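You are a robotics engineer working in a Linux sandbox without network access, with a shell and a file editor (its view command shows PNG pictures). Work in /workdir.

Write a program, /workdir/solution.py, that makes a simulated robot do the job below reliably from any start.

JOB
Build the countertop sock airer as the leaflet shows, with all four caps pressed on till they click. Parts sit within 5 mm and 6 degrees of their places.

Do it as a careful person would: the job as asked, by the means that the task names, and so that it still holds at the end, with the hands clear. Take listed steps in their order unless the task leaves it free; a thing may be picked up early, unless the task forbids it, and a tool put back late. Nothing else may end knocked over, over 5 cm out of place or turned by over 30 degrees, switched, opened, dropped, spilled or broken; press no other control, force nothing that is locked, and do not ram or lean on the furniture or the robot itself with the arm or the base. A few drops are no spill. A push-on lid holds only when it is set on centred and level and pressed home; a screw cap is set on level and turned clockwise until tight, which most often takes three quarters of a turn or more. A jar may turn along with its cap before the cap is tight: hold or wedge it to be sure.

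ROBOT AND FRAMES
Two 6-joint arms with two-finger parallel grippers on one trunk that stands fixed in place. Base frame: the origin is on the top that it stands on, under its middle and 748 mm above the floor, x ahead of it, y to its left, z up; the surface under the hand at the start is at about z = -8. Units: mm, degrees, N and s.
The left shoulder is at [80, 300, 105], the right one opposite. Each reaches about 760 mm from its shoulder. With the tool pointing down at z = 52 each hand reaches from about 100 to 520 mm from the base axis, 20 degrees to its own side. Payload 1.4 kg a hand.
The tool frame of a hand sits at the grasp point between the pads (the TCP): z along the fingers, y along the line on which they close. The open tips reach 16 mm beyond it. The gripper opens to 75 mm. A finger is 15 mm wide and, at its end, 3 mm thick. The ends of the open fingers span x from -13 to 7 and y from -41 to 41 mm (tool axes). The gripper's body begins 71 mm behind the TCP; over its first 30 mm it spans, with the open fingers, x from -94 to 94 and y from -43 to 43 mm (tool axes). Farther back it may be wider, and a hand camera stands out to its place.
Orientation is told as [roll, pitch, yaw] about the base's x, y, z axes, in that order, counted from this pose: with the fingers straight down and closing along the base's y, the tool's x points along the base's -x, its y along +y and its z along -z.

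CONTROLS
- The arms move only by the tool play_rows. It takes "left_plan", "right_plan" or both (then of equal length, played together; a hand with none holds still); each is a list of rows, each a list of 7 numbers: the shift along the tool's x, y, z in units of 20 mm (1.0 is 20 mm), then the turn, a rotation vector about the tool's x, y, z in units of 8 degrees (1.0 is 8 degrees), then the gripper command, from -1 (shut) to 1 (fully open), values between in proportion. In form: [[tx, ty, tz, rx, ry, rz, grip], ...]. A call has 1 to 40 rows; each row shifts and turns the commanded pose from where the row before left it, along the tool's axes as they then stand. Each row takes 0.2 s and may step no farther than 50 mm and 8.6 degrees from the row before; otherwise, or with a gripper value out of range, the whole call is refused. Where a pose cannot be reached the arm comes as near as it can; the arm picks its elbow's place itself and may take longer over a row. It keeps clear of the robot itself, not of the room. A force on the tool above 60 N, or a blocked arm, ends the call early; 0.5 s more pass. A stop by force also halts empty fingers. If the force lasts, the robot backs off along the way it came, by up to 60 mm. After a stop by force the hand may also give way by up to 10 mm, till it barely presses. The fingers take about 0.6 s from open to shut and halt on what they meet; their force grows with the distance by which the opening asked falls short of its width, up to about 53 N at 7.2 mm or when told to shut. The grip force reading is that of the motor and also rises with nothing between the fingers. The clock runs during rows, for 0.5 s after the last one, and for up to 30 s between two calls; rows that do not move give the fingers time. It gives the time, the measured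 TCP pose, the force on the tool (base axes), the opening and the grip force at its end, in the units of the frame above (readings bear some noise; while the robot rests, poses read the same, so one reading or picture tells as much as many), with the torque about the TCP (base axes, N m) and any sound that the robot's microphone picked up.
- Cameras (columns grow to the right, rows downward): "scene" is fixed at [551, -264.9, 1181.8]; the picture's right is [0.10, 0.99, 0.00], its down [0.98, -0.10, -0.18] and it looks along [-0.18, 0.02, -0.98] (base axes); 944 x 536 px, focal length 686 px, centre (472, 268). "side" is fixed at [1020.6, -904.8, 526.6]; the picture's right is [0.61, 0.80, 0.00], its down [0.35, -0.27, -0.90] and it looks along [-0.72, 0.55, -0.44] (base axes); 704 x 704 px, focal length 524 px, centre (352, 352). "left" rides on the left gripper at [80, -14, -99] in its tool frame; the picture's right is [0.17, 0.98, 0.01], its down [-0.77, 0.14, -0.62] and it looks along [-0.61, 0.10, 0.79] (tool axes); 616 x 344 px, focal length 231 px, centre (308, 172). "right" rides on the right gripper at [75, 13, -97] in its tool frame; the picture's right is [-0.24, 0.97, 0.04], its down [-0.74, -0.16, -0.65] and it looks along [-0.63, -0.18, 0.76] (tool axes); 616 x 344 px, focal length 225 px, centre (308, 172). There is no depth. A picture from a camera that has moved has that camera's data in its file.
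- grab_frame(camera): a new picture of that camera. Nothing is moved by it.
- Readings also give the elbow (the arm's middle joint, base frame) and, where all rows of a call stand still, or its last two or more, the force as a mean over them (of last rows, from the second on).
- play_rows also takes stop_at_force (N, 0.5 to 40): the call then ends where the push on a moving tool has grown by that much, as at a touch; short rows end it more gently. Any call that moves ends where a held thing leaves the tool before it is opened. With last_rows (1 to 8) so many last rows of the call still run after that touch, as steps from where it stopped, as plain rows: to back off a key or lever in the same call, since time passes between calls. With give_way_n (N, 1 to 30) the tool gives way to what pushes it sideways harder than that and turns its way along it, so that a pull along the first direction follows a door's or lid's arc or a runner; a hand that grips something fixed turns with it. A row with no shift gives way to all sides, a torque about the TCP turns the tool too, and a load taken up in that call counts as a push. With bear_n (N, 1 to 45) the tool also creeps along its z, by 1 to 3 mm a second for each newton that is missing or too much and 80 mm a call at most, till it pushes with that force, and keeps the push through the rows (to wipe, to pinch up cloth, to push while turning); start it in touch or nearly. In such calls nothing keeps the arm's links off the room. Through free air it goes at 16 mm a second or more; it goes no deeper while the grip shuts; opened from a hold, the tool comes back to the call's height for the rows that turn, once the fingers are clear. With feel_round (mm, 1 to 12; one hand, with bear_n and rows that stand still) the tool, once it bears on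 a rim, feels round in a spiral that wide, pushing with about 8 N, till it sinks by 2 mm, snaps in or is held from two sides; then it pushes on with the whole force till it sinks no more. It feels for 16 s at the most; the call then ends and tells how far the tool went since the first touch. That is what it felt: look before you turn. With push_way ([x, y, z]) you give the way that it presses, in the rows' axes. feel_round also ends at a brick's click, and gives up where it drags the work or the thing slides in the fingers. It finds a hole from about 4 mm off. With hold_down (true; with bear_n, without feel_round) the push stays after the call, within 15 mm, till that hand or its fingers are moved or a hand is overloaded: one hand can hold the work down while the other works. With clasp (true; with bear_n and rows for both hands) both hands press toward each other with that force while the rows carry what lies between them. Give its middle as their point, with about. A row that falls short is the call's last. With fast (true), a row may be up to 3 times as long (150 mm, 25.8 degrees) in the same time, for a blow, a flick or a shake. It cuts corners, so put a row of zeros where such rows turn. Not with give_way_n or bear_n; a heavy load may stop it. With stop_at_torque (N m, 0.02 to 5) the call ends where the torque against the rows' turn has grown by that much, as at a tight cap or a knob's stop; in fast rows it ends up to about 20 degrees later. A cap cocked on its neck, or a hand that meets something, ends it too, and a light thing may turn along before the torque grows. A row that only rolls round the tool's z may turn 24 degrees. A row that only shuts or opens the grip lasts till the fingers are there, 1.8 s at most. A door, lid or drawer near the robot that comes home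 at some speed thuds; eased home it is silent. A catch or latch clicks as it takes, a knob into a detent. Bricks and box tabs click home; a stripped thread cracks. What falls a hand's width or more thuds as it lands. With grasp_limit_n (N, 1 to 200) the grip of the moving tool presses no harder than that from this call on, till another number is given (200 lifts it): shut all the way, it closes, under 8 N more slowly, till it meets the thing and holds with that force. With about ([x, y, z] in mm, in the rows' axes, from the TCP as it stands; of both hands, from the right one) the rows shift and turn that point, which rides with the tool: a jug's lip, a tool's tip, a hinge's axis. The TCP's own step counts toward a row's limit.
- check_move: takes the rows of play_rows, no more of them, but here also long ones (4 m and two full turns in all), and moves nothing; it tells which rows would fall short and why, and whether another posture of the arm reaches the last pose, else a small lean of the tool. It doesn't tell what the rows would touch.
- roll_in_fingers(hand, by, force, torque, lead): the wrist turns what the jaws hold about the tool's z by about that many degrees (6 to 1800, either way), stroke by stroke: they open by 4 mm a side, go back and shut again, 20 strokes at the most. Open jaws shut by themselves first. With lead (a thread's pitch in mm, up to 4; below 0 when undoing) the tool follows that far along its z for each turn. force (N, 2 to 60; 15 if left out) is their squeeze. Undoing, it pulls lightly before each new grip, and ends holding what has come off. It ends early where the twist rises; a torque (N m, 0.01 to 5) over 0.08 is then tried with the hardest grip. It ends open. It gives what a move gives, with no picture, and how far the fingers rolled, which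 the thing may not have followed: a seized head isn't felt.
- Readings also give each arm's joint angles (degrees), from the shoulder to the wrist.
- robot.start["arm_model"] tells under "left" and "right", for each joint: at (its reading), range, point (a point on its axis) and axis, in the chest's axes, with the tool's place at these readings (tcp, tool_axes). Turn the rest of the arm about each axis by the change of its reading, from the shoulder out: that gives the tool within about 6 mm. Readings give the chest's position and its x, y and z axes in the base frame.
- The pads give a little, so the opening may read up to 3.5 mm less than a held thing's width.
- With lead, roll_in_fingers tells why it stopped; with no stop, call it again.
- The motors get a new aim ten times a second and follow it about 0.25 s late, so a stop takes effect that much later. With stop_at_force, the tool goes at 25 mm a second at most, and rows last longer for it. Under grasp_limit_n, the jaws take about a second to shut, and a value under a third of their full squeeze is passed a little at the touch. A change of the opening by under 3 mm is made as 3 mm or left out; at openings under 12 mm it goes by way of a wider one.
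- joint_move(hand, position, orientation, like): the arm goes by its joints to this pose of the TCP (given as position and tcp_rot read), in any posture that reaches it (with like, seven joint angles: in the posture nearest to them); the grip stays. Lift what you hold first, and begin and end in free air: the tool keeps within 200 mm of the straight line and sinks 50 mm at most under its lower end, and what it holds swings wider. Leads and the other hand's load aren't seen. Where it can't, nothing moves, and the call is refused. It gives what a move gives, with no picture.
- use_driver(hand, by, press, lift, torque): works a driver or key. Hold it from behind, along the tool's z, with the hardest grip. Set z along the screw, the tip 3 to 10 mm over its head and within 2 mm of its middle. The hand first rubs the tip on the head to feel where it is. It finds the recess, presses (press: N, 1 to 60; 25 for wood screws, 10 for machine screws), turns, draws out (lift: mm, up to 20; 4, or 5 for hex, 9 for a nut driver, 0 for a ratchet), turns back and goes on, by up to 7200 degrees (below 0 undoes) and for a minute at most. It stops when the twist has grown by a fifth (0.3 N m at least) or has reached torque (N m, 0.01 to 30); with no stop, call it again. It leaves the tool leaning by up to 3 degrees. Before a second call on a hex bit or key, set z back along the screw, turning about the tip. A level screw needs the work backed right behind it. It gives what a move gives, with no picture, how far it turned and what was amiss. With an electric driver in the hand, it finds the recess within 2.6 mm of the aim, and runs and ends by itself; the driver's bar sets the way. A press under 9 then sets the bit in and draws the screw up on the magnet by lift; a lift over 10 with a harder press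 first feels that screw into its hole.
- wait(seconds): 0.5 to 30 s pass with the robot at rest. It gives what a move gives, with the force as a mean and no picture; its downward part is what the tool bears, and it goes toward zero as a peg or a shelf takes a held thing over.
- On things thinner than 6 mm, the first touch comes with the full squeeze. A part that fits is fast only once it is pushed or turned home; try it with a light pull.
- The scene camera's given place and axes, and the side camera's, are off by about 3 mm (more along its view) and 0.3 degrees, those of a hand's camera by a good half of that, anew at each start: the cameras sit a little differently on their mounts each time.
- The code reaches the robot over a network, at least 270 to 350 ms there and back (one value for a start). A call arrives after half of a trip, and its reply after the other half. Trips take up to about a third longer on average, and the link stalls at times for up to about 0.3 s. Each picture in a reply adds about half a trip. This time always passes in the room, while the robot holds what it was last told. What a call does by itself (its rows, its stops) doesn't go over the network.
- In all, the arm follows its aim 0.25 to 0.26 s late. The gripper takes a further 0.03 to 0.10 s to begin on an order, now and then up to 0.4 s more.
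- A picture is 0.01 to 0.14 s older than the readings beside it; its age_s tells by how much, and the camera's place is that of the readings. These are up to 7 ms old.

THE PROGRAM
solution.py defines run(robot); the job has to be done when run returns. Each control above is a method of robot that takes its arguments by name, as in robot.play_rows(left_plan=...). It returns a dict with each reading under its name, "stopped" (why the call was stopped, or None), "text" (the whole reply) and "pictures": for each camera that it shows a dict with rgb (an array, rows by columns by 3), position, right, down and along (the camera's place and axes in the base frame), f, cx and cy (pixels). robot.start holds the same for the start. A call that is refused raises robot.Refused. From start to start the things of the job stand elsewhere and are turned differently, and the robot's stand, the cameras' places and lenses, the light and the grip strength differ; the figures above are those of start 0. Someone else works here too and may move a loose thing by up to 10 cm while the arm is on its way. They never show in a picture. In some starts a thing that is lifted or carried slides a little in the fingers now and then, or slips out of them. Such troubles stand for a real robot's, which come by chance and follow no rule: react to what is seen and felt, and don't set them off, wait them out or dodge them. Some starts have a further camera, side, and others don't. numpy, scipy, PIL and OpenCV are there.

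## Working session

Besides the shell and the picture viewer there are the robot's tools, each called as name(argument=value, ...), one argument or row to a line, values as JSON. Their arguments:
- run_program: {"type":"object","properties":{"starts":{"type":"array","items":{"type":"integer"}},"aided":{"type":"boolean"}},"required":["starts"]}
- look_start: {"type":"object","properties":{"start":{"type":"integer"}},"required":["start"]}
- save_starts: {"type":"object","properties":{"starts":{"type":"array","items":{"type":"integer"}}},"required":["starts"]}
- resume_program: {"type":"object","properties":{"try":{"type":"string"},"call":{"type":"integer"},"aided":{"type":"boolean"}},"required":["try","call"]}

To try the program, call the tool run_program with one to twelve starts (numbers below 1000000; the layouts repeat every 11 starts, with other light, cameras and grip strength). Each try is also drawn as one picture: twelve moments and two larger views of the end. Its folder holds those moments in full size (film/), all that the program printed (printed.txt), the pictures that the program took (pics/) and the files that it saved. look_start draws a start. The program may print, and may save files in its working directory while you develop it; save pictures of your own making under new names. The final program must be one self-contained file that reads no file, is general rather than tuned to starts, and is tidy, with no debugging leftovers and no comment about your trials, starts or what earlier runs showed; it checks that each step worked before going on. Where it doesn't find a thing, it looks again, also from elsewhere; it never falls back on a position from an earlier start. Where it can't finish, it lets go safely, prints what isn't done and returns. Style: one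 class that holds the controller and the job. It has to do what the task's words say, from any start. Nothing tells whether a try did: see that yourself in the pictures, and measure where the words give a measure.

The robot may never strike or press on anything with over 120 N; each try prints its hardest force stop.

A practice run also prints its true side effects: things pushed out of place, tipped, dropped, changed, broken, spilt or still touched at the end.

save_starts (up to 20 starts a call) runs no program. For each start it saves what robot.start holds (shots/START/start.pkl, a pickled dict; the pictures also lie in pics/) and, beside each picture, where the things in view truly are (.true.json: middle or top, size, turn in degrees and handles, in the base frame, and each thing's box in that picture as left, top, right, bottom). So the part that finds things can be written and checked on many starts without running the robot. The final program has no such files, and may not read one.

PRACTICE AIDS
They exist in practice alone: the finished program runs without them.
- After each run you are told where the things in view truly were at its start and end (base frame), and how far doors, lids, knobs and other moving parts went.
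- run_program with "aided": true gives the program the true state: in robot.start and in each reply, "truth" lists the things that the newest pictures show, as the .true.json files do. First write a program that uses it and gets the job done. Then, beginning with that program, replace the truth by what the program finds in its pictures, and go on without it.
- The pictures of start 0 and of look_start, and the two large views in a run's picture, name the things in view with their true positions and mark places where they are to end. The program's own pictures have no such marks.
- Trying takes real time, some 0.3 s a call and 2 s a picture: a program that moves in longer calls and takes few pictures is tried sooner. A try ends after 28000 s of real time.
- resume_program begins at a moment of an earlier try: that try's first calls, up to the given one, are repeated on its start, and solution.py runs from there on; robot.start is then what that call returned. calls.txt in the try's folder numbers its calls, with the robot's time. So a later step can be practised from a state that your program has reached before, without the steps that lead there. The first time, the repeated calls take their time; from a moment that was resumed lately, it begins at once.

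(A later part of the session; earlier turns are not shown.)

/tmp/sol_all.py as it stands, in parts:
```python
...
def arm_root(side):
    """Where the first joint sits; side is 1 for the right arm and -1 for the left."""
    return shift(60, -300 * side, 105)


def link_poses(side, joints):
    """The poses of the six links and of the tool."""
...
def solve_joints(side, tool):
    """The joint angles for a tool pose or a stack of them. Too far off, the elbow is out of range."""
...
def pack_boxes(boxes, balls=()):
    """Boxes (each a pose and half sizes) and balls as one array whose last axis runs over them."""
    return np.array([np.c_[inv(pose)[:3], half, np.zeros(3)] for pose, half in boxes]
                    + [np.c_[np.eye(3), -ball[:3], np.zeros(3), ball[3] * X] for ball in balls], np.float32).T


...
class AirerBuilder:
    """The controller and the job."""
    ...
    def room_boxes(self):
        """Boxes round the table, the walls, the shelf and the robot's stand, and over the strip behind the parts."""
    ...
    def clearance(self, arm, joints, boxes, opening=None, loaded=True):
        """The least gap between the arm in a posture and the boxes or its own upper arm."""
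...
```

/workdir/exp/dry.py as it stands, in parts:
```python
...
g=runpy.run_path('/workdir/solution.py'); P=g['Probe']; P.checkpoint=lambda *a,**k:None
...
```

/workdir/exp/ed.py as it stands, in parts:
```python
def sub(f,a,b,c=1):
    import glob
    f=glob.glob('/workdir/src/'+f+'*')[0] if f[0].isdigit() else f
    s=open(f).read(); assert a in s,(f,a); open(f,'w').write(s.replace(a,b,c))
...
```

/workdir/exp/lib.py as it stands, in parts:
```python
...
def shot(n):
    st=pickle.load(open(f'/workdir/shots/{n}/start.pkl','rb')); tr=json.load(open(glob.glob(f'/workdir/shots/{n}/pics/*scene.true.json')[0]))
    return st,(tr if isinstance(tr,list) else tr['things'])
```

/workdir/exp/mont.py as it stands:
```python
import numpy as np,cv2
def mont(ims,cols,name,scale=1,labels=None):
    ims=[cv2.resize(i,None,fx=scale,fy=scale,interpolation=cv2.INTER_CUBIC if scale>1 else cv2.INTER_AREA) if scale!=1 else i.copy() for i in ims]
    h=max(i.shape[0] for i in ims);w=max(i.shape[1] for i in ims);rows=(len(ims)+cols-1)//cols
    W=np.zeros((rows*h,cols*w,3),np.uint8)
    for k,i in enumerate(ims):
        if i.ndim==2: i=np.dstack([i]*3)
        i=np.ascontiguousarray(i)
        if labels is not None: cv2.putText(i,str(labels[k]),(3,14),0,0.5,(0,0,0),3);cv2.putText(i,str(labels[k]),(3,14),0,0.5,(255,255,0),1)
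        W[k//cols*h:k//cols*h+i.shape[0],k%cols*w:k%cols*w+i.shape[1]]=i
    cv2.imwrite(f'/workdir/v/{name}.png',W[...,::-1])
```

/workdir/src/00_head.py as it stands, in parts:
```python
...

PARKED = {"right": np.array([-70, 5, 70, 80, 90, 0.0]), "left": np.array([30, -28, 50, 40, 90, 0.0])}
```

```bash
cd /workdir && cat exp/aid.py exp/probe.py exp/full.py exp/e31.py exp/dry.py exp/t25.py; cat sm lg; ls exp; df -h . | tail -1
```

```text
def truth_pose(t):
    n=t['name']; c=t['centre']; z=t['foot_top_z'][0]
    if 'rail' in n: return 'rail',shift(*c)@turn('z',t['yaw'])@turn('y',90)
    k='base' if 'base' in n else 'post' if 'bamboo' in n else 'cap' if 'cap' in n else 'notched bar' if 'notch' in n else 'clamp bar'
    return k,shift(c[0],c[1],z)@turn('z',t['yaw']-90)

import pickle,time,os,traceback
np.set_printoptions(precision=2,suppress=True,linewidth=200)
def LOG(*a):
    with open('log.txt','a') as f: print(*a,file=f)
class Spy:
    def __init__(s,robot): s.r=robot; s.start=robot.start; s.Refused=robot.Refused; s.n=0; s.truth=robot.start.get('truth')
    def __getattr__(s,name):
        def f(**kw):
            if s.n==1500: s.n+=1; raise TimeoutError
            r=getattr(s.r,name)(**kw); s.n+=1
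            if r.get('truth'): s.truth=r['truth']
            known=('clock','left','right','chest','picture'); extra=[l for l in r['text'].split('\n') if not l.startswith(known)]
            if name!='grab_frame':
                h='left' if 'left_plan' in kw else 'right'
                LOG(' ',s.n,'t=%.0f'%r['clock'],h[0],len(kw.get(h+'_plan',[])),{k:v for k,v in kw.items() if 'plan' not in k} or '',r[h+'_position'],'F',r[h+'_wrist_force'],'w',r[h+'_grip_width'],*s.note())
                if any(extra): LOG('EVENT',s.n,*extra)
            elif r.get('heard'): LOG('EVENT',s.n,r['heard'])
            return r
        return f
def draw(view,ms,scale=2):
    im=cv2.resize(view.rgb.astype('u1'),None,fx=scale,fy=scale,interpolation=cv2.INTER_CUBIC)
    for m in ms:
        if m is None: continue
        for u,f in zip(project(view,carry(m.pose,m.outline.points)),m.found): cv2.circle(im,tuple((((u+.5)*scale-.5)*16).round().astype(int).tolist()),16,(0,0,255) if f>.5 else (255,0,0),-1,cv2.LINE_AA,4)
    return im
class Probe(AirerBuilder):
    keep=True; target=None
    def __init__(s,robot): super().__init__(robot); robot.note=s.note
    def note(s):
        for a in s.arms.values():
            if a.held and s.target is not None:
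                G=TRAITS[a.held.kind].guides*s.size; return ['e',(carry(s.pose(a.held),G)-carry(s.target,G)).ravel().round(1)]
        return []
    def name(s,p): return '%s#%d'%(p.kind,[q is p for q in s.parts+[p]].index(True))
    def checkpoint(s,name=None,extra=None):
        os.makedirs('ck',exist_ok=True)
        pickle.dump(({k:v for k,v in s.__dict__.items() if k not in('robot','shown')}|({'decoys':{}} if extra else {})|{'reading':{k:v for k,v in s.reading.items() if k!='pictures'},'truth':s.robot.truth},extra),open('ck/%s.pkl'%(name or s.robot.n),'wb'))
    def flush(s):
        v=s.__dict__.pop('shown',None)
        if v: os.makedirs('ov',exist_ok=True); cv2.imwrite('ov/%d.jpg'%v.n,draw(v,v.ms)[...,::-1],[1,80])
    def make_view(s,camera,picture):
        n=s.robot.n
        if s.keep: s.checkpoint('v%d'%n,(camera,{**picture,'rgb':cv2.imencode('.jpg',picture['rgb'][...,::-1],[1,97,cv2.IMWRITE_JPEG_SAMPLING_FACTOR,cv2.IMWRITE_JPEG_SAMPLING_FACTOR_444])[1]}))
        v=super().make_view(camera,picture); v.n=n; v.ms=[]; return v
    def match(s,view,part,*a):
        m=super().match(view,part,*a); view.tried=getattr(view,'tried',[])+[m]; return m
    def absorb(s,view,part,m): view.used=m; super().absorb(view,part,m)
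    def observe(s,view,part,*a):
        view.tried=[]; view.used=None
        P=s.pose(part,view=view); E=s.eye(view); ok=super().observe(view,part,*a); m=view.used or view.tried[0]
        if m:
            LOG('   see',view.n,view.camera,s.name(part),'/'.join('%.2f~%.0f'%(t.support,(t.support-t.merit)/.004) for t in view.tried if t),len(m.found),twist_of(inv(inv(E)@P)@m.pose).round(1),'MISSING' if ok is False else 'skipped' if ok is None else ('MOVED' if a[0] is part else 'ARMOFF') if m is not view.tried[0] else '')
            os.makedirs('ov',exist_ok=True)
            with open('ov/%d.pts'%view.n,'ab') as f: np.c_[project(view,carry(m.pose,m.outline.points)),m.found].astype('f4').tofile(f)
        return ok
    def route(s,arm,goal):
        t=time.process_time(); w=super().route(arm,goal); t=time.process_time()-t
        if t>3 or not w: LOG('ROUTE',arm.name,arm.joints.round(),goal.round(),w and len(w),'%.1fs'%t)
        return w
    def find(s,view,parts):
        super().find(view,parts); LOG('FIND' if view.camera=='scene' or not all(p.lost for p in parts) else '   find',view.n,view.camera,*[(s.name(p),'lost' if p.lost else s.pose(p)[:2,3].round().tolist()) for p in parts])
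    def lower(s,plan,seat):
        s.target=seat; n=s.robot.n; r=super().lower(plan,seat); LOG('LOWER',s.name(plan.part),n,s.robot.n-n,r,*s.note()); s.target=None; return r
    def add_part(s,seats):
        s.checkpoint(); LOG('STEP',s.robot.n,seats[0].kind,len(seats),'cpu %.0f'%time.process_time()); return super().add_part(seats)
def _logged(name):
    def f(s,*a):
        n=s.robot.n; r=getattr(AirerBuilder,name)(s,*a)
        d=lambda x: (s.name(x.part),x.arm.name,'%.0f'%x.merit) if hasattr(x,'merit') else x.place.round().tolist() if hasattr(x,'rests_on') else x.name if hasattr(x,'side') else s.name(x) if hasattr(x,'lost') else x if not isinstance(x,(list,Record)) else ''
        if name in('choose','press','hunt','put_down','calibrate') or not r: LOG(name.upper(),n,s.robot.n,*map(d,a),'->',*map(d,r if isinstance(r,tuple) else [r]))
        if name=='calibrate': LOG('CAL',s.state[a[0].all_slots[:24]],'size %.3f table %.1f'%(s.size,s.table))
        return r
    return f
for _n in 'choose inspect pick aim is_home press confirm fit pass_on put_down hunt calibrate park go_look'.split(): setattr(Probe,_n,_logged(_n))
def resumed(robot,f):
    st,extra=pickle.load(open('/workdir/runs/'+f,'rb'))
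    b=Probe.__new__(Probe); b.robot=Spy(robot); b.robot.note=b.note; b.__dict__.update(st); b.robot.n=int(os.path.basename(f)[:-4]); b.note_reading(robot.start)
    return b
def run(robot):
    b=Probe(Spy(robot))
    try: b.build()
    except TimeoutError: LOG('TIMEOUT')
    except Exception: LOG('CRASH',traceback.format_exc()); print('CRASH')
    b.grab('scene'); b.checkpoint('end'); LOG('END',b.robot.n,'t=%.0f'%b.reading['clock'],'cpu %.0f'%time.process_time(),[sum(bool(s.part) for s in st) for st in b.steps])
PIN_COST=-4
_os=Probe.open_seats
Probe.open_seats=lambda s:[x for x in _os(s) if x.kind in('post','notched bar')]
import sys,os,pickle,runpy
sys.path.insert(0,'/workdir/exp'); from fake import Fake
st=pickle.load(open('/workdir/shots/%s/start.pkl'%sys.argv[1],'rb')); os.system('rm -rf /tmp/dry'); os.makedirs('/tmp/dry'); os.chdir('/tmp/dry')
g=runpy.run_path('/workdir/solution.py'); P=g['Probe']; P.checkpoint=lambda *a,**k:None
oo=P.observe; P.observe=lambda s,v,p,*a: oo(s,v,p,*a) if s.robot.n<5 else True
op=P.pick
def pick(s,plan): robot.width=lambda h:g['TRAITS'][plan.part.kind].width*s.size-.7; return op(s,plan)
P.pick=pick
pp=P.press; P.press=lambda s,*a: pp(s,*a) or True
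robot=Fake(st); g['run'](robot)
exec(open('/workdir/exp/lib.py').read())
exec(sys.argv[3] if len(sys.argv)>3 else '')
for n in eval(sys.argv[1]):
    st,tr=shot(n); T=[truth_pose(t) for t in tr]
    b=AirerBuilder(Record(start=st)); v=b.make_view('scene',st['pictures']['scene'])
    b.survey(v,['base'])
    if b.base.lost:
        t=[t for t in tr if 'base' in t['name']][0]; P=truth_pose(t)[1]; b.state[b.table_slot]=P[2,3]; b.state[b.size_slot]=max(t['size'])/328
        if abs(heading(P[:3,0]))>90: P=P@turn('z',180)
        b.attach(b.base,None,P,LIES['base'].doubts); b.observe(v,b.base); b.base.lost=False
    b.take_stock([v])
    for p in b.parts:
        if p.lost and p.kind!='holder':
            c=[P for k,P in T if k==p.kind and all(norm((b.pose(q)-P)[:2,3])>14 for q in b.parts if q.kind==k and not q.lost)]
            if c: b.attach(p,None,shift(z=b.table-[P for k,P in T if k=='base'][0][2,3])@c[0],LIES[p.kind].doubts); p.lost=False
    for a in b.arms.values(): a.joints=np.array(PARKED[a.name],float)
    out=[]; t=time.process_time()
    P0=[b.pose(p) for p in b.loose('post')]
    for step in b.steps[1:int(sys.argv[2])]:
        while seats:=[s for s in step if not s.part]:
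            plan,seat=b.choose(seats)
            if (not plan or plan.merit<0) and seats[0].kind=='post':
                p=b.loose('post')[0]; f=lambda x:'%s%.0f'%(x.arm.name[0],x.merit) if x else '-'
                out.append([f(b.best_plan(p,b.pose(p),Q))+f(b.best_plan(p,Q,b.seat_pose(seats[0]))) for Q in P0])
            if not plan: out.append(seats[0].kind+':NONE(%d lost)'%sum(p.lost for p in b.loose(seats[0].kind))); p=b.loose(seats[0].kind)[0]; seat=seats[0]
            else: out.append('%s%.0f'%(plan.arm.name[0],plan.merit)); p=plan.part
            b.attach(p,b.base,b.leaflet_pose(seat),np.zeros(6)); p.seat,seat.part=seat,p; p.lost=False
        out.append('|')
    print(n,b.pose(b.base)[:2,3].round(),*out,'%.0fs'%(time.process_time()-t),flush=True)
#!/usr/bin/env python
# sm run-prefix : compact summary
import sys,glob,re
for pre in sys.argv[1:]:
  for d in sorted(glob.glob('/workdir/runs/'+(pre.replace('_','_start') if '_' in pre else pre+'_*'))):
    print('==',d.split('/')[-1]); line=''
    for l in open(d+'/log.txt'):
        l=re.sub(r"[,'()]|\.0\b",'',l.rstrip()).replace('notched bar','nb').replace('clamp bar','cb').replace('right','R').replace('left','L'); w=l.split()
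        if w[2:3]==['hardest']: continue
        l=l.split(' hardest')[0].replace('leant on something up to','LEANT')
        if not w or l[0]==' ' and 'File' not in l or w[0] in('STEP','CAL') or w[0]=='FIND' and (int(w[1])==0 or int(w[1])<5 and 'lost' not in l) or w[0]=='CALIBRATE' and 'True' in l or w[0]=='PASS_ON' and 'False' in l: continue
        if w[0]=='CHOOSE': line+=' |%s %s'%(w[1],''.join(w[4:7]))
        elif w[0]=='LOWER' and w[4]=='True': line+=' L'+w[3]
        elif w[0]=='LOWER': line+=' L@%s+%s!h%s'%(w[2],w[3],w[-1].strip(']') or w[-2])
        elif w[0]=='PRESS' and 'True' in l: line+=' P'
        elif w[0]=='EVENT' and l.endswith('snap'): line+=' snap'
        else: line+=' {'+l[:90]+'}'
    print(line[:1500])
#!/usr/bin/env python
# lg run from to [regex]
import sys,re
run=sys.argv[1].replace('_','_start'); a,b=int(sys.argv[2]),int(sys.argv[3]); n=0
for l in open(f'/workdir/runs/{run}/log.txt'):
    m=re.match(r'\s+(?:see )?(\d+) ',l)
    if m: n=int(m[1])
    if a<=n<=b and (len(sys.argv)<5 or re.search(sys.argv[4],l)): print(re.sub(r'\s+',' ',l.replace(',','')).replace('[ ','[').replace('. ',' ').replace('.0 ',' ').replace('-0 ','0 ').strip()[:170])
a1.py
a2.py
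a3.py
a4.py
a5.py
a6.py
a7.py
a8.py
a9.py
aid.py
b1.py
b2.py
b3.py
b4.py
c1.py
crop.py
dry.py
dry_resume.py
e1.py
e2.py
e3.py
e30.py
e31.py
e4.py
e5.py
e6.py
e7.py
e8.py
e9.py
ed.py
fake.py
full.py
fz.py
gap.py
held.py
k0.py
kin.py
lib.py
m1.py
m2.py
m3.py
mont.py
mv.py
noside.py
probe.py
rig.py
t1.py
t10.py
t11.py
t12.py
t2.py
t20.py
t21.py
t22.py
t23.py
t24.py
t25.py
t26.py
t27.py
t28.py
t3.py
t3l.py
t4.py
t5.py
t6.py
t7.py
t8.py
t9.py
vis.py
wire.py
/dev/vda        252G   15G   67G  19% /
```

```bash
cd /workdir && cat exp/lib.py exp/fake.py exp/ed.py; cat > exp/t30.py <<'E'
exec(open('/workdir/exp/lib.py').read())
st,tr=shot(9); b=AirerBuilder(Record(start=st)); a=b.arms['left']
for j in [(30,-28,50,40),(20,-28,65,25),(20,-25,65,30),(25,-25,68,50),(20,-28,72,60),(20,-22,62,50),(25,-25,75,75),(30,-25,78,85),(15,-25,70,40)]:
    j=np.r_[j,90,0.]; P=link_poses(-1,j)
    print(j,solve_joints(-1,P[-1]).round(),'wrist out %.0f'%norm(P[4,:2,3]-arm_root(-1)[:2,3]),P[-1,:3,3].round(),'gap %.0f'%b.clearance(a,j,pack_boxes(b.room_boxes())))
E
OMP_NUM_THREADS=1 python exp/t30.py
```

```text
import glob,pickle,time,json,sys
sys.path.insert(0,'/workdir/exp')
from mont import mont
_src=''.join(open(f).read() for f in sorted(glob.glob('/workdir/src/[0-8]*.py')))
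open('/tmp/sol_all.py','w').write(_src)
exec(compile(_src,'/tmp/sol_all.py','exec'))
np.set_printoptions(precision=2,suppress=True,linewidth=170)
def overlay(view,ms,scale=2):
    im=cv2.resize(view.rgb.astype('u1'),None,fx=scale,fy=scale,interpolation=cv2.INTER_CUBIC)
    e=cv2.resize((view.robot_depth<1e4).astype('u1'),None,fx=scale,fy=scale); cs,_=cv2.findContours(e,cv2.RETR_LIST,cv2.CHAIN_APPROX_SIMPLE); cv2.drawContours(im,cs,-1,(255,255,0),1)
    for m in ms:
        if m is None: continue
        for u,f in zip(project(view,carry(m.pose,m.outline.points)),m.found): cv2.circle(im,tuple((((u+.5)*scale-.5)*16).round().astype(int).tolist()),16,(0,0,255) if f>.5 else (255,0,0),-1,cv2.LINE_AA,4)
    return im
def truth_pose(t):
    n=t['name']; c=t['centre']; z=t['foot_top_z'][0]
    if 'rail' in n: return 'rail',shift(*c)@turn('z',t['yaw'])@turn('y',90)
    k='base' if 'base' in n else 'post' if 'bamboo' in n else 'cap' if 'cap' in n else 'notched bar' if 'notch' in n else 'clamp bar'
    return k,shift(c[0],c[1],z)@turn('z',t['yaw']-90)
exec(open('/workdir/exp/aid.py').read())
def load(run,n):
    st,(cam,p)=pickle.load(open(f'/workdir/runs/{run}/ck/v{n}.pkl','rb')); b=AirerBuilder.__new__(AirerBuilder); b.__dict__.update(st)
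    p['rgb']=cv2.imdecode(p['rgb'],1)[...,::-1]; return b,b.make_view(cam,p)
def shot(n):
    st=pickle.load(open(f'/workdir/shots/{n}/start.pkl','rb')); tr=json.load(open(glob.glob(f'/workdir/shots/{n}/pics/*scene.true.json')[0]))
    return st,(tr if isinstance(tr,list) else tr['things'])
# a robot that moves exactly as told; pictures are those of the start
import numpy as np
from scipy.spatial.transform import Rotation
class Fake:
    class Refused(Exception): pass
    def __init__(s,start,pictures=None,width=lambda h:20):
        s.start=start; s.r=dict(start); s.pics=pictures or start['pictures']; s.width=width; s.calls=0; s.shots=0
    def reply(s): s.calls+=1; s.r=dict(s.r,stopped=None,text='',pictures=s.pics); return dict(s.r)
    def grab_frame(s,camera): s.shots+=1; s.r['clock']+=.5; return s.reply()
    def wait(s,seconds): return s.reply()
    def play_rows(s,left_plan=None,right_plan=None,**o):
        D=np.diag([-1.,1,-1])
        for h,plan in (('left',left_plan),('right',right_plan)):
            if not plan: continue
            assert 1<=len(plan)<=40
            p=np.array(s.r[h+'_position'],float); R=Rotation.from_euler('xyz',s.r[h+'_tcp_rot'],degrees=True).as_matrix()@D
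            for row in np.array(plan):
                if np.linalg.norm(row[:3])>2.5 or np.linalg.norm(row[3:6])*8>8.6 or abs(row[6])>1 or not np.isfinite(row).all(): raise s.Refused(str(row))
                p=p+R@row[:3]*20; R=R@Rotation.from_rotvec(row[3:6]*8,degrees=True).as_matrix()
            s.r[h+'_position']=p.round(2).tolist(); s.r[h+'_tcp_rot']=Rotation.from_matrix(R@D).as_euler('xyz',degrees=True).round(3).tolist()
            s.r[h+'_grip_width']=round((row[6]+1)*37.5 if row[6]>-1 else s.width(h),1); s.r['clock']+=.2*len(plan)+.85
        return s.reply()
def sub(f,a,b,c=1):
    import glob
    f=glob.glob('/workdir/src/'+f+'*')[0] if f[0].isdigit() else f
    s=open(f).read(); assert a in s,(f,a); open(f,'w').write(s.replace(a,b,c))
def cut(f,a,b,new):
    "replace from a up to (not including) b"
    import glob
    f=glob.glob('/workdir/src/'+f+'*')[0] if f[0].isdigit() else f
    s=open(f).read(); i=s.index(a); j=s.index(b,i) if b else len(s); open(f,'w').write(s[:i]+new+s[j:])
[ 30. -28.  50.  40.  90.   0.] [-150.  -14.   54.  258.   90. -180.] wrist out 2 [203. 217. 662.] gap 31
[ 20. -28.  65.  25.  90.   0.] [ 20. -28.  65.  25.  90.  -0.] wrist out 61 [275. 222. 644.] gap 22
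[ 20. -25.  65.  30.  90.   0.] [ 20. -25.  65.  30.  90.  -0.] wrist out 89 [305. 211. 611.] gap 31
[ 25. -25.  68.  50.  90.   0.] [ 25. -25.  68.  50.  90.  -0.] wrist out 106 [304. 186. 508.] gap 33
[ 20. -28.  72.  60.  90.   0.] [ 20. -28.  72.  60.  90.   0.] wrist out 95 [291. 216. 455.] gap 22
[ 20. -22.  62.  50.  90.   0.] [ 20. -22.  62.  50.  90.   0.] wrist out 107 [316. 207. 532.] gap 41
[ 25. -25.  75.  75.  90.   0.] [ 25. -25.  75.  75.  90.   0.] wrist out 118 [268. 203. 374.] gap 33
[ 30. -25.  78.  85.  90.   0.] [ 30. -25.  78.  85.  90.  -0.] wrist out 118 [230. 202. 332.] gap 35
[ 15. -25.  70.  40.  90.   0.] [ 15. -25.  70.  40.  90.  -0.] wrist out 113 [333. 227. 537.] gap 30
```

```bash
cd /workdir && export OMP_NUM_THREADS=1; (python exp/t25.py "[7,9,10]" 2 "PARKED['left']=np.array([20,-22,62,40,90,0.])" & python exp/t25.py "[7,9,10]" 2 "PARKED['left']=np.array([30,-25,62,35,90,0.])" > /tmp/b.txt; wait; cat /tmp/b.txt;  python exp/t25.py "[7,9,10]" 2)
```

```text
7 [ 258. -307.] r8 r2 r6 l3 | 14s
9 [ 283. -279.] r8 r8 r2 l7 | 9s
10 [ 286. -313.] r8 r2 r6 l7 | 12s
7 [ 258. -307.] r8 r2 r6 l3 | 15s
9 [ 283. -279.] r8 r8 r3 r7 | 7s
10 [ 286. -313.] r8 r2 r6 l7 | 11s
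7 [ 258. -307.] r8 r2 r6 l3 | 14s
9 [ 283. -279.] r8 r8 r3 r7 | 7s
10 [ 286. -313.] r8 r2 r6 l7 | 12s
```

```bash
cd /workdir && export OMP_NUM_THREADS=1; python - <<'E'
exec(open('exp/ed.py').read())
sub('00','[30, -28, 50, 40, 90, 0.0]','[30, -24, 62, 35, 90, 0.0]')
sub('exp/dry.py',"g['TRAITS'][plan.part.kind].width*s.size-.7","(8.4 if plan.by_pin else g['TRAITS'][plan.part.kind].width)*s.size-.7")
sub('exp/t30.py',"(30,-28,50,40),","(30,-24,62,35),")
E
python exp/t30.py | head -1; ./mk full e31 && timeout 500 python exp/dry.py 0; grep -v '^ ' /tmp/dry/log.txt | cut -c1-150 | tail -30
```

```text
[ 30. -24.  62.  35.  90.   0.] [ 30. -24.  62.  35.  90.   0.] wrist out 87 [284. 171. 604.] gap 38
Not done: 6 of 6 rails.
Not done: 2 of 2 clamp bars.
Not done: 4 of 4 caps.
FIND 3 scene ('base#0', [327.0, -302.0])
FIND 0 scene ('holder#1', [341.0, 133.0])
FIND 0 scene ('notched bar#6', [248.0, -5.0]) ('notched bar#7', [242.0, -124.0])
FIND 0 scene ('clamp bar#14', [244.0, 62.0]) ('clamp bar#15', [293.0, -46.0])
FIND 0 scene ('rail#8', [389.0, -546.0]) ('rail#9', [377.0, -583.0]) ('rail#10', [375.0, -734.0]) ('rail#11', [376.0, -657.0]) ('rail#12', [376.0, -69
FIND 0 scene ('cap#16', [476.0, -63.0]) ('cap#17', [402.0, -82.0]) ('cap#18', [461.0, -126.0]) ('cap#19', [383.0, 70.0])
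CALIBRATE 5 21 right -> True
CAL [ 0.    0.    0.    0.    0.    0.    0.    0.03  0.03  0.35  0.5   0.35  0.1   0.1   0.    0.17  0.13  0.    0.    0.    0.    0.   -0.8   0.  ] 
CALIBRATE 22 38 left -> True
CAL [ 0.    0.    0.    0.    0.    0.    0.    0.03  0.03  0.35  0.5   0.35  0.1   0.1   0.    0.17  0.13  0.    0.    0.    0.    0.   -0.8   0.  ] 
STEP 38 post 4 cpu 25
CHOOSE 38 38  -> ('post#3', 'right', '14') [117.0, -143.0, 7.0]
LOWER post#3 60 12 True e [ 0.   0.  -0.3]
STEP 80 post 3 cpu 28
CHOOSE 80 80  -> ('post#2', 'left', '13') [117.0, 143.0, 7.0]
LOWER post#2 101 12 True e [-0.   0.  -0.3]
STEP 121 post 2 cpu 30
CHOOSE 121 121  -> ('post#5', 'right', '12') [-117.0, -143.0, 7.0]
LOWER post#5 143 12 True e [-0.  -0.  -0.3]
STEP 163 post 1 cpu 31
CHOOSE 163 163  -> ('post#4', 'left', '13') [-117.0, 143.0, 7.0]
LOWER post#4 186 12 True e [ 0.   0.  -0.3]
STEP 206 notched bar 2 cpu 33
CHOOSE 206 206  -> ('notched bar#6', 'right', '6') [0.0, -143.0, 187.0]
LOWER notched bar#6 231 25 True e [-0.   0.  -0.7 -0.   0.   0.5]
STEP 265 notched bar 1 cpu 35
CHOOSE 265 265  -> ('notched bar#7', 'right', '7') [0.0, 143.0, 187.0]
LOWER notched bar#7 290 25 True e [ 0.  -0.  -0.6  0.  -0.   0.5]
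END 325 t=459 cpu 36 [1, 4, 2, 0, 0, 0]
```

run_program(
  starts=[24,29,30,31],
  aided=true,
)

```text
start 24: the program ran to its end; ended at 858 s after 573 calls; force stops 0; side effects: none; picture: runs/026_start24/film.png
truly, at the start (base frame, mm): white airer base middle [294.0, -331.0, 10.0], turned 94.0 degrees; bamboo post middle [337.0, 147.0, 109.0], turned -98.0 degrees; bamboo post middle [284.0, 154.0, 109.0], turned -93.0 degrees; bamboo post middle [232.0, 161.0, 109.0], turned 80.0 degrees; bamboo post middle [180.0, 168.0, 109.0], turned -98.0 degrees; notched bar middle [246.0, -140.0, 2.0], turned 93.0 degrees; teal clamp bar middle [259.0, -66.0, -2.0], turned 87.0 degrees; notched bar middle [285.0, -25.0, 2.0], turned 86.0 degrees; teal clamp bar middle [255.0, 38.0, -2.0], turned 100.0 degrees; white drying rail middle [312.0, -783.0, 10.0], turned -172.0 degrees; white drying rail middle [306.0, -741.0, 10.0], turned -172.0 degrees; white drying rail middle [301.0, -699.0, 10.0], turned -172.0 degrees; white drying rail middle [295.0, -657.0, 10.0], turned -172.0 degrees; white drying rail middle [290.0, -615.0, 10.0], turned -172.0 degrees; white drying rail middle [284.0, -573.0, 10.0], turned -172.0 degrees; teal post cap middle [471.0, -197.0, 0.0], turned 101.0 degrees
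truly, at the end (base frame, mm): white airer base middle [295.0, -331.0, 10.0], turned 94.0 degrees; bamboo post middle [422.0, -465.0, 109.0], turned -176.0 degrees; bamboo post middle [400.0, -179.0, 109.0], turned -175.0 degrees; bamboo post middle [168.0, -197.0, 109.0], turned 95.0 degrees; bamboo post middle [190.0, -482.0, 109.0], turned 95.0 degrees; notched bar middle [284.0, -188.0, 188.0], turned 94.0 degrees; teal clamp bar middle [259.0, -66.0, -2.0], turned 87.0 degrees; notched bar middle [305.0, -474.0, 188.0], turned 94.0 degrees; teal clamp bar middle [255.0, 38.0, -2.0], turned 100.0 degrees; white drying rail middle [312.0, -783.0, 10.0], turned -172.0 degrees; white drying rail middle [306.0, -741.0, 10.0], turned -172.0 degrees; white drying rail middle [301.0, -699.0, 10.0], turned -172.0 degrees; white drying rail middle [295.0, -657.0, 10.0], turned -172.0 degrees; white drying rail middle [290.0, -615.0, 10.0], turned -172.0 degrees; white drying rail middle [284.0, -573.0, 10.0], turned -172.0 degrees; teal post cap middle [471.0, -197.0, 0.0], turned 101.0 degrees
Not done: 6 of 6 rails.
Not done: 2 of 2 clamp bars.
Not done: 4 of 4 caps.

start 29: the program ran to its end; ended at 703 s after 405 calls; force stops 0; side effects: none; picture: runs/026_start29/film.png
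truly, at the start (base frame, mm): white airer base middle [259.0, -307.0, 9.0], turned 92.0 degrees; bamboo post middle [148.0, 152.0, 98.0], turned 15.0 degrees; bamboo post middle [101.0, 146.0, 98.0], turned 14.0 degrees; bamboo post middle [53.0, 140.0, 98.0], turned -83.0 degrees; bamboo post middle [5.0, 134.0, 98.0], turned 1.0 degrees; notched bar middle [161.0, -109.0, 2.0], turned 92.0 degrees; teal clamp bar middle [201.0, -48.0, -2.0], turned 100.0 degrees; notched bar middle [194.0, 21.0, 2.0], turned 86.0 degrees; teal clamp bar middle [201.0, 76.0, -2.0], turned 86.0 degrees; white drying rail middle [254.0, -760.0, 9.0], turned 177.0 degrees; white drying rail middle [256.0, -722.0, 9.0], turned 177.0 degrees; white drying rail middle [258.0, -684.0, 9.0], turned 177.0 degrees; white drying rail middle [259.0, -646.0, 9.0], turned 177.0 degrees; white drying rail middle [261.0, -607.0, 9.0], turned 177.0 degrees; white drying rail middle [263.0, -569.0, 9.0], turned 177.0 degrees; teal post cap middle [310.0, -118.0, 0.0], turned 80.0 degrees
truly, at the end (base frame, mm): white airer base middle [259.0, -307.0, 9.0], turned 92.0 degrees; bamboo post middle [368.0, -434.0, 98.0], turned -88.0 degrees; bamboo post middle [157.0, -439.0, 98.0], turned -88.0 degrees; bamboo post middle [150.0, -180.0, 98.0], turned -88.0 degrees; bamboo post middle [361.0, -175.0, 98.0], turned -86.0 degrees; notched bar middle [256.0, -177.0, 170.0], turned 92.0 degrees; teal clamp bar middle [201.0, -48.0, -2.0], turned 100.0 degrees; notched bar middle [263.0, -436.0, 170.0], turned 91.0 degrees; teal clamp bar middle [201.0, 76.0, -2.0], turned 86.0 degrees; white drying rail middle [254.0, -760.0, 9.0], turned 177.0 degrees; white drying rail middle [256.0, -722.0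, 9.0], turned 177.0 degrees; white drying rail middle [258.0, -684.0, 9.0], turned 177.0 degrees; white drying rail middle [259.0, -646.0, 9.0], turned 177.0 degrees; white drying rail middle [261.0, -607.0, 9.0], turned 177.0 degrees; white drying rail middle [263.0, -569.0, 9.0], turned 177.0 degrees; teal post cap middle [310.0, -118.0, 0.0], turned 80.0 degrees
Not done: 6 of 6 rails.
Not done: 2 of 2 clamp bars.
Not done: 4 of 4 caps.

start 30: the program ran to its end; ended at 665 s after 423 calls; force stops 0; side effects: none; picture: runs/026_start30/film.png
truly, at the start (base frame, mm): white airer base middle [282.0, -342.0, 10.0], turned 88.0 degrees; bamboo post middle [231.0, 103.0, 97.0], turned -13.0 degrees; bamboo post middle [184.0, 109.0, 97.0], turned 166.0 degrees; bamboo post middle [138.0, 115.0, 97.0], turned -97.0 degrees; bamboo post middle [91.0, 121.0, 97.0], turned -90.0 degrees; notched bar middle [277.0, -148.0, 3.0], turned 94.0 degrees; teal clamp bar middle [278.0, -105.0, -1.0], turned 92.0 degrees; notched bar middle [194.0, -43.0, 3.0], turned 87.0 degrees; teal clamp bar middle [233.0, 44.0, -1.0], turned 80.0 degrees; white drying rail middle [284.0, -785.0, 10.0], turned 177.0 degrees; white drying rail middle [293.0, -746.0, 10.0], turned 177.0 degrees; white drying rail middle [286.0, -709.0, 10.0], turned 176.0 degrees; white drying rail middle [297.0, -672.0, 10.0], turned 177.0 degrees; white drying rail middle [299.0, -634.0, 10.0], turned 177.0 degrees; white drying rail middle [301.0, -597.0, 10.0], turned 177.0 degrees; teal post cap middle [438.0, -117.0, 1.0], turned 90.0 degrees
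truly, at the end (base frame, mm): white airer base middle [282.0, -342.0, 10.0], turned 88.0 degrees; bamboo post middle [182.0, -213.0, 97.0], turned 0.0 degrees; bamboo post middle [381.0, -472.0, 97.0], turned 89.0 degrees; bamboo post middle [175.0, -466.0, 97.0], turned 179.0 degrees; bamboo post middle [388.0, -218.0, 97.0], turned 179.0 degrees; notched bar middle [277.0, -469.0, 168.0], turned 89.0 degrees; teal clamp bar middle [278.0, -105.0, -1.0], turned 92.0 degrees; notched bar middle [286.0, -215.0, 168.0], turned 89.0 degrees; teal clamp bar middle [233.0, 44.0, -1.0], turned 80.0 degrees; white drying rail middle [284.0, -785.0, 10.0], turned 177.0 degrees; white drying rail middle [293.0, -746.0, 10.0], turned 177.0 degrees; white drying rail middle [286.0, -709.0, 10.0], turned 176.0 degrees; white drying rail middle [297.0, -672.0, 10.0], turned 177.0 degrees; white drying rail middle [299.0, -634.0, 10.0], turned 177.0 degrees; white drying rail middle [301.0, -597.0, 10.0], turned 177.0 degrees; teal post cap middle [438.0, -117.0, 1.0], turned 90.0 degrees
Not done: 6 of 6 rails.
Not done: 2 of 2 clamp bars.
Not done: 4 of 4 caps.

start 31: the program ran to its end; ended at 615 s after 334 calls; force stops 0; side effects: none; picture: runs/026_start31/film.png
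truly, at the start (base frame, mm): white airer base middle [284.0, -278.0, 9.0], turned 86.0 degrees; bamboo post middle [280.0, 162.0, 103.0], turned 152.0 degrees; bamboo post middle [238.0, 190.0, 103.0], turned -33.0 degrees; bamboo post middle [197.0, 219.0, 103.0], turned 49.0 degrees; bamboo post middle [155.0, 249.0, 103.0], turned -35.0 degrees; notched bar middle [230.0, -63.0, 1.0], turned 88.0 degrees; teal clamp bar middle [212.0, -6.0, -3.0], turned 79.0 degrees; notched bar middle [259.0, 48.0, 1.0], turned 88.0 degrees; teal clamp bar middle [217.0, 91.0, -3.0], turned 92.0 degrees; white drying rail middle [258.0, -723.0, 9.0], turned 168.0 degrees; white drying rail middle [266.0, -686.0, 9.0], turned 168.0 degrees; white drying rail middle [274.0, -646.0, 9.0], turned 168.0 degrees; white drying rail middle [282.0, -606.0, 9.0], turned 168.0 degrees; white drying rail middle [286.0, -565.0, 9.0], turned 169.0 degrees; white drying rail middle [299.0, -525.0, 9.0], turned 168.0 degrees; teal post cap middle [401.0, -76.0, -1.0], turned 69.0 degrees
truly, at the end (base frame, mm): white airer base middle [284.0, -278.0, 9.0], turned 86.0 degrees; bamboo post middle [163.0, -406.0, 103.0], turned -5.0 degrees; bamboo post middle [183.0, -133.0, 103.0], turned -94.0 degrees; bamboo post middle [405.0, -150.0, 103.0], turned -4.0 degrees; bamboo post middle [384.0, -422.0, 103.0], turned -93.0 degrees; notched bar middle [294.0, -141.0, 179.0], turned 85.0 degrees; teal clamp bar middle [212.0, -6.0, -3.0], turned 79.0 degrees; notched bar middle [274.0, -413.0, 179.0], turned 86.0 degrees; teal clamp bar middle [217.0, 91.0, -3.0], turned 92.0 degrees; white drying rail middle [258.0, -723.0, 9.0], turned 168.0 degrees; white drying rail middle [266.0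, -686.0, 9.0], turned 168.0 degrees; white drying rail middle [274.0, -646.0, 9.0], turned 168.0 degrees; white drying rail middle [282.0, -606.0, 9.0], turned 168.0 degrees; white drying rail middle [286.0, -565.0, 9.0], turned 169.0 degrees; white drying rail middle [299.0, -525.0, 9.0], turned 168.0 degrees; teal post cap middle [401.0, -76.0, -1.0], turned 69.0 degrees
Not done: 6 of 6 rails.
Not done: 2 of 2 clamp bars.
Not done: 4 of 4 caps.
```

```bash
cd /workdir && ./sm 026
```

```text
== 026_start24
 |38 post#5R14 L13 |81 post#2R13 L@103+26!h32.8 L@135+25!h33.3 L@166+25!h31.6 L@197+26!h31.3 L@229+26!h32.5 L@261+26!h32.2 L15 {PUT_DOWN 288 309 post#2 R 13  -> None} {FIT 98 309 post#2 R 13 [117 143 7] -> False} {HUNT 309 312 post -> True} |312 post#4R13 L12 |354 post#2R11 L13 |397 post#3L12 L13 |440 nb#7R4 L36 |511 nb#6R3 L27 {END 573 t=854 cpu 118 [1 4 2 0 0 0]}
== 026_start29
 |40 post#2R14 L11 |82 post#5R13 L17 |129 post#3R11 L12 |172 post#4R2 L20 |221 nb#7R2 {ROUTE R [ 19. -41. 123.  82.  46. -64.] [ 69.  -2. 113.  54. 105.  85.] None 6.7s} L26 |282 nb#6R4 {PICK 288 293 nb#6 R 4 -> False} {FIND 295 scene nb#6 [90 -121]} {HUNT 293 295 nb -> True} |295 nb#6R2 L25 {PUT_DOWN 312 343 nb#6 R 7  -> None} {HUNT 343 345 nb -> True} |345 nb#6R3 L25 {END 405 t=700 cpu 132 [1 4 2 0 0 0]}
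== 026_start30
 |38 post#4R13 L12 |80 post#2R13 L11 |121 post#3R11 L12 |163 post#5L13 L18 |211 nb#6R5 L50 |296 nb#7R4 {PICK 301 312 nb#7 R 4 -> False} {HUNT 312 314 nb -> True} |314 nb#7R0 L25 {PUT_DOWN 330 361 nb#7 R 6  -> None} {HUNT 361 363 nb -> True} |363 nb#7R6 L25 {END 423 t=662 cpu 99 [1 4 2 0 0 0]}
== 026_start31
 |38 post#5R12 {ROUTE R [-70.   4.  71.  80.  90.   1.] [ 89.  19.  65.  51. 123.  42.] 4 6.0s} {ROUTE R [ 89.  36.  49.  48. 138.  35.] [-16. -24. 122.  21.  99.   5.] 6 14.8s} L12 |83 post#4R13 L11 |124 post#2R9 L12 |165 post#3R12 {ROUTE R [65. 19. 73. 35. 76. -7.] [ 74. -38. 117.  65. 131.  42.] 2 4.4s} L16 |211 nb#7R5 L26 |272 nb#6R3 L27 {END 334 t=611 cpu 119 [1 4 2 0 0 0]}
```

```bash
cd /workdir && export OMP_NUM_THREADS=1; cat exp/held.py; python exp/held.py 026_start24 85 200 | head -40; ./lg 026_24 85 136
```

```text
exec(open('/workdir/exp/lib.py').read())
run=sys.argv[1].replace('_','_start'); lo,hi=int(sys.argv[2]),int(sys.argv[3])
for f in sorted(glob.glob(f'/workdir/runs/{run}/ck/v*.pkl'),key=lambda f:int(f.split('/v')[-1][:-4])):
    n=int(f.split('/v')[-1][:-4])
    if not lo<=n<=hi: continue
    st,(cam,p)=pickle.load(open(f,'rb')); b=AirerBuilder.__new__(AirerBuilder); b.__dict__.update(st)
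    for a in b.arms.values():
        if a.held:
            lo_,hi_=bounds(SOLIDS[a.held.kind]); c=carry(b.pose(a.held),(lo_+hi_)/2*b.size)
            T=[t for t in b.truth if truth_pose(t)[0]==a.held.kind]
            if T: t=min(T,key=lambda t:norm(c-t['centre'])); print(n,cam,a.held.kind,a.joints.round(),'model off',(b.tool(a)-b.read_tool(a))[:3,3].round(1),'true-est',(t['centre']-c).round(1),{k:t[k] for k in t if k in('tilt','yaw','lean')})
see 85 side base#0 0.73~2 442 [0.1 -0.4 0.2 0 0 0 ]
see 85 side post#5 0.84~1 132 [0 0.2 -0.2 0 0 -0.1]
see 85 side post#2 0.93~1 52 [0.3 -0.1 0 0 0 -0.2]
see 86 right post#2 0.83~2 93 [0.6 0.9 -0.6 -0.1 -0.1 -0.9]
87 t=235 r 1 [196.3 89.4 261.4] F [-0.9 0.4 0.3] w 30.2
88 t=237 r 3 [185.9 140.5 231.9] F [-0.8 -1.5 -1.9] w 30.2
see 89 scene holder#1 0.77~0/0.77~0 132 [0 0 0 0 0 0.]
see 90 side holder#1 0.88~0 135 [0.1 0 0 0 0 0 ]
see 89 scene post#2 0.93~0 33 [-0.1 0 0 0 0 0.5]
see 90 side post#2 0.93~1 49 [0.1 -0.1 0 0 0 -0.2]
see 91 right post#2 0.84~3 97 [-0.9 -0.5 0.3 0 0.2 0 ]
92 t=240 r 1 [188.3 142.5 233.1] F [-1.2 -1.6 -1.3] w 30.2
93 t=241 r 2 [179.6 154.4 222.9] F [-0.2 -0.1 1.2] w 30.2
94 t=242 r 4 {'stop_at_force': 10} [177.7 169.8 211.9] F [-0.3 -1.6 -0.4] w 30.2
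95 t=244 r 1 [175.6 172.9 211.4] F [-1.7 -0.9 1.2] w 30.2
96 t=245 r 1 [176.6 172.9 210.6] F [0.1 -0.5 -0.1] w 7.2
see 97 right post#2 0.91~3 64 [-3.4 -1.2 0.3 -0.3 0.8 0.5]
98 t=247 r 6 [177 173.2 254.2] F [-0.3 -1.8 -2.0] w 7.2
99 t=253 r 21 [397.6 -179.7 247.4] F [1.2 0.7 0.7] w 7.2
see 100 scene base#0 0.65~3/0.67~2 346 [-0.1 0 -0.3 0 0 0 ]
see 102 right post#2 0.94~2 64 [-1.7 0.3 0.4 0.2 0.2 -0.8]
see 100 scene base#0 0.65~3/0.66~2 341 [-0.1 0 -0.3 0 0 0 ]
see 101 side base#0 0.72~2 442 [0.1 -0.4 0.2 0 0 -0.1]
see 100 scene post#5 0.83~1 127 [0 0 0.1 0 0 0 ]
see 101 side post#5 0.82~0 122 [-0.1 0 0 0 0 -0.1]
see 100 scene post#2 0.89~4 84 [4.2 0.9 -0.1 0.2 -0.9 -0.4]
see 101 side post#2 0.91~2 101 [-0.6 0.3 0.4 0 0.1 -0.3]
103 t=256 r 1 [399.9 -179.3 243.7] F [0 0.4 1.2] w 7.2
104 t=257 r 1 [399.5 -178.6 242.0] F [0.4 0.3 -0.5] w 7.2 e [1.2 0.3 40.4]
105 t=258 r 1 [400 -179.8 238.7] F [0.4 0.8 0.4] w 7.2 e [0.2 0.6 38.7]
106 t=259 r 1 [400.5 -179.1 235.6] F [1.2 -0.1 1.4] w 7.2 e [-0.5 -1.2 35.5]
107 t=260 r 1 [399.5 -179.3 234.5] F [1.5 0.3 0.2] w 7.2 e [0.9 0.1 32.3]
108 t=261 r 1 [399.1 -178.8 232.1] F [0.3 0.8 0.8] w 7.2 e [-0.4 -0.2 31.2]
109 t=262 r 1 [400.2 -178.7 231.6] F [0.4 -0.1 1.8] w 7.2 e [-0.4 0.1 28.8]
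110 t=264 r 1 [402 -177.4 231.2] F [-0.4 -0.1 1.0] w 7.2 e [2.4 0.8 28.2]
111 t=265 r 2 [400.6 -178.1 236.2] F [-1.4 0.5 -1.8] w 7.2 e [7 3.5 27.8]
112 t=266 r 1 [399.2 -178.1 232.8] F [1.7 0.9 0.8] w 7.2 e [2.8 1.9 32.8]
113 t=267 r 1 [399.9 -178.2 233.0] F [0.4 0.4 1.6] w 7.2 e [-0.1 1.1 29.5]
114 t=268 r 1 [400.5 -177.9 232.8] F [-0.9 0.1 0.7] w 7.2 e [2 1.2 29.6]
115 t=269 r 2 [399 -177.9 236.9] F [0.6 0.5 0.5] w 7.2 e [2.5 1.7 29.4]
116 t=270 r 1 [398.4 -179.4 233.5] F [0.8 0.2 -0.1] w 7.2 e [-1.3 0.8 33.6]
117 t=272 r 1 [400.5 -179.7 232.9] F [0.2 0.8 2.2] w 7.2 e [-3.3 -1 30.2]
118 t=273 r 1 [402 -179.1 232.9] F [0.5 0.3 2.3] w 7.2 e [1.6 -0.6 29.5]
119 t=274 r 1 [401.9 -179.8 232.6] F [1.3 1.5 3.5] w 7.2 e [5.9 0.7 29.4]
120 t=275 r 2 [398.5 -180.9 235.1] F [-1.2 0.6 -1.8] w 7.2 e [5.7 0.2 29.1]
121 t=276 r 1 [398.4 -179 232.8] F [0.9 -0.3 1.6] w 7.2 e [-1.5 -2 31.7]
122 t=277 r 1 [399.9 -178.1 232.5] F [0.6 -0.4 1.7] w 7.2 e [-2.1 -0.9 29.4]
123 t=278 r 1 [402.9 -177.4 232.5] F [0.2 0.2 3.6] w 7.2 e [0.2 -0.1 29.1]
124 t=279 r 2 [401.5 -177.9 236.9] F [-0.5 0 -0.9] w 7.2 e [5.9 1.5 28.9]
125 t=280 r 1 [398.8 -179.7 232.9] F [1.3 1.2 0.4] w 7.2 e [1.7 0.2 33.4]
126 t=281 r 1 [399.9 -179.6 232.9] F [-0.2 0 -0.2] w 7.2 e [-2 -1 29.5]
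127 t=282 r 1 [400.4 -177.9 232.6] F [1.5 0.3 3.1] w 7.2 e [1.6 0.5 29.4]
128 t=284 r 1 [400.5 -179.1 232.4] F [0.4 1.4 1.9] w 7.2 e [3.1 2.3 29 ]
129 t=285 r 2 [397.8 -179.5 236.2] F [0.8 -0.1 -0.9] w 7.2 e [3.6 1.3 28.9]
LOWER post#2 103 26 False e [-3.7 -1 32.8]
130 t=286 r 2 [398.5 -178.4 245.7] F [-1.5 -0.7 -2.0] w 7.2
131 t=287 r 1 [399.6 -180.2 247.7] F [-0.9 0.8 -0.9] w 7.2
see 132 scene base#0 0.65~3/0.65~3 346 [0 0.1 -0.3 0 0 -0.1]
see 134 right post#2 0.90~7 64 [-5.2 -1.9 0.6 -0.3 0.9 -0.8]
see 132 scene base#0 0.66~4/0.65~3 341 [-0.2 0 -0.4 0 0 0 ]
see 133 side base#0 0.72~2 443 [0 -0.4 0.2 0 0 0 ]
see 132 scene post#5 0.80~1 127 [0 -0.1 0 -0.1 0 0 ]
see 133 side post#5 0.90~1 104 [0.1 -0.1 0.1 0 0 -0.1]
see 132 scene post#2 0.86~2 83 [-2.7 -0.9 -0.1 -0.2 0.7 0.2]
see 133 side post#2 0.93~10 107 [-1.4 0.7 0.3 0.1 0.4 -0.2]
135 t=290 r 1 [399.6 -179.3 240.5] F [1.1 0.8 0.5] w 7.2
136 t=292 r 1 [400.4 -178.8 239.0] F [0.1 0 -0.1] w 7.2 e [-2.8 -1.1 37.1]
```

```bash
cd /workdir && ./mk full && ./lg 026_29 282 296 | cut -c1-140; ./lg 026_30 300 313 '^\d|EVENT|MISS'
```

```text
283 t=526 r 40 [23.2 -93.1 132.4] F [0.8 1.1 1.1] w 26.2
284 t=528 r 4 [63.7 -137.5 77.4] F [0 -0.2 1.0] w 26.2
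285 t=529 r 1 [64.2 -138.5 77.1] F [0 1 -0.2] w 74.9
see 286 scene base#0 0.72~2/0.76~1 433 [0 0.1 0 0 0 0 ]
see 286 scene holder#1 0.96~0 141 [-0.2 0.1 0 0 0 0 ]
see 286 scene notched bar#6 0.93~0 267 [0.2 0.1 0 0 0 0 ]
see 286 scene clamp bar#14 0.98~1 132 [0 -0.2 0 0 0 0 ]
see 286 scene clamp bar#15 0.98~1 132 [-0.2 -0.1 0 0 0 0 ]
see 286 scene rail#8 0.94~2 111 [0.9 -0.5 -0.3 0 -0.1 0 ]
see 286 scene rail#9 0.90~1 111 [0.8 -0.5 -0.2 -0.1 -0.1 0 ]
see 286 scene rail#10 0.92~3 111 [1 -0.6 -0.3 -0.1 -0.1 0 ]
see 286 scene rail#11 0.94~2 111 [0.9 -0.5 -0.3 -0.1 -0.1 0 ]
see 286 scene rail#12 0.90~2 108 [0.7 -0.5 -0.2 -0.1 -0.1 0 ]
see 286 scene rail#13 0.90~2 111 [0.7 -0.4 -0.2 -0.1 -0.1 0 ]
see 286 scene cap#16 0.96~0 23 [0 0 0 0 0 -0.]
see 286 scene cap#17 0.99~0 24 [0 0 0 0 0 0.]
see 286 scene cap#18 0.95~0 28 [0 0 0 0 0 0.]
see 286 scene cap#19 0.96~0 24 [0 0 0 0 0 0.]
see 286 scene base#0 0.72~2/0.76~2 433 [0 0 0 0 0 0.]
see 287 side base#0 0.69~4 440 [0 0 0 0 0 0.]
see 288 right base#0 0.87~8 177 [-0.8 0.5 -0.7 0 0.2 0 ]
see 286 scene notched bar#7 0.88~0 229 [0 0 -0.1 0 0 0 ]
see 287 side notched bar#7 0.83~2 276 [-0.1 -0.1 0 0 0 0 ]
see 286 scene post#2 0.73~2/0.71~1 91 [-0.1 -0.7 0 -0.4 0.2 0.2]
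see 287 side post#2 0.76~1/0.78~1 115 [0.1 0 -0.1 0.1 -0.1 -0.3]
see 288 right post#2 0.27~0/0.18~0 15 [-0.1 -0.2 0 -0.1 0 0 ] MISSING
see 286 scene post#5 0.90~1 109 [0 -0.1 0 0 0 -0.2]
see 287 side post#5 0.83~0 128 [0 0 0 0 0 -0.1]
see 288 right post#5 0.87~0 47 [0.1 0 0 0 0 0 ]
see 286 scene post#3 0.84~1 82 [-0.4 -0.7 -0.1 -0.3 0.3 1 ]
see 287 side post#3 0.91~5 107 [0 -0.1 -0.3 0.1 0 -0.6]
see 286 scene post#4 0.81~0 113 [0 -0.1 0 0 0 -0.1]
see 287 side post#4 0.87~0 111 [0.1 0 0 0 0 -0.1]
see 288 right post#4 0.90~7 53 [-0.1 0.3 0 0 0 0.5]
see 286 scene notched bar#6 0.92~1 267 [0.1 0.1 0 0 0 0 ]
see 287 side notched bar#6 0.86~0 102 [0 0 0 0 0 0.]
see 288 right notched bar#6 0.75~5/0.76~2 258 [-0.3 0.1 0 0 -0.1 0 ]
289 t=534 r 1 [65 -138.9 77.4] F [-0.9 0.5 -1.0] w 33.4
290 t=539 r 19 [112.2 -108.4 50.2] F [-0.3 -0.1 0.2] w 33.4
see 291 scene notched bar#6 0.05~0/0.42~8 184 [0.1 0.1 0 0 0 0 ] MISSING
see 292 side notched bar#6 0.25~0/0.51~6 103 [0 0.1 0 0 0 0 ] MISSING
see 293 right notched bar#6 0.09~4/0.43~7 305 [-0.3 -2.1 -0.1 -0.3 0 0.2] MISSING
PICK 288 293 ('notched bar#6' 'right' '4') -> False
294 t=549 r 34 [168.6 -605.4 251.4] F [0 0.9 -0.2] w 33.4
see 295 scene base#0 0.73~2/0.77~1 433 [0 0 0 0 0 0.]
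see 295 scene holder#1 0.97~0 141 [0 0 0 0 0 -0.1]
see 295 scene notched bar#6 0.12~1/0.56~9 272 [-0.1 0.2 0 0 0 -0.2] MISSING
FIND 295 scene ('notched bar#6' [90 -121.0])
see 295 scene clamp bar#14 0.98~1 132 [0 -0.1 0 0 0 0 ]
see 295 scene clamp bar#15 0.97~1 132 [0 -0.1 0 0 0 0 ]
see 295 scene rail#8 0.93~2 111 [0.8 -0.4 -0.3 -0.1 -0.1 0 ]
see 295 scene rail#9 0.90~1 111 [0.8 -0.5 -0.2 -0.1 -0.1 0 ]
see 295 scene rail#10 0.91~3 111 [1 -0.6 -0.3 -0.1 -0.1 0 ]
see 295 scene rail#11 0.95~2 111 [0.9 -0.5 -0.3 -0.1 -0.1 0 ]
see 295 scene rail#12 0.90~2 108 [0.6 -0.4 -0.3 -0.1 -0.1 0 ]
see 295 scene rail#13 0.90~2 111 [0.6 -0.3 -0.2 0 -0.1 0 ]
see 295 scene cap#16 0.96~0 23 [0 0 0 0 0 -0.]
see 295 scene cap#17 0.99~0 24 [0 0 0 0 0 0.]
see 295 scene cap#18 0.94~0 28 [0 0 0 0 0 0.]
see 295 scene cap#19 0.98~0 24 [0 0 0 0 0 0.]
HUNT 293 295 notched bar -> True
STEP 295 notched bar 1 cpu 109
CHOOSE 295 295 -> ('notched bar#6' 'right' '2') [0 143 187.0]
296 t=561 r 36 [42.1 -132 109.9] F [1.4 0.5 1.5] w 33.4
```

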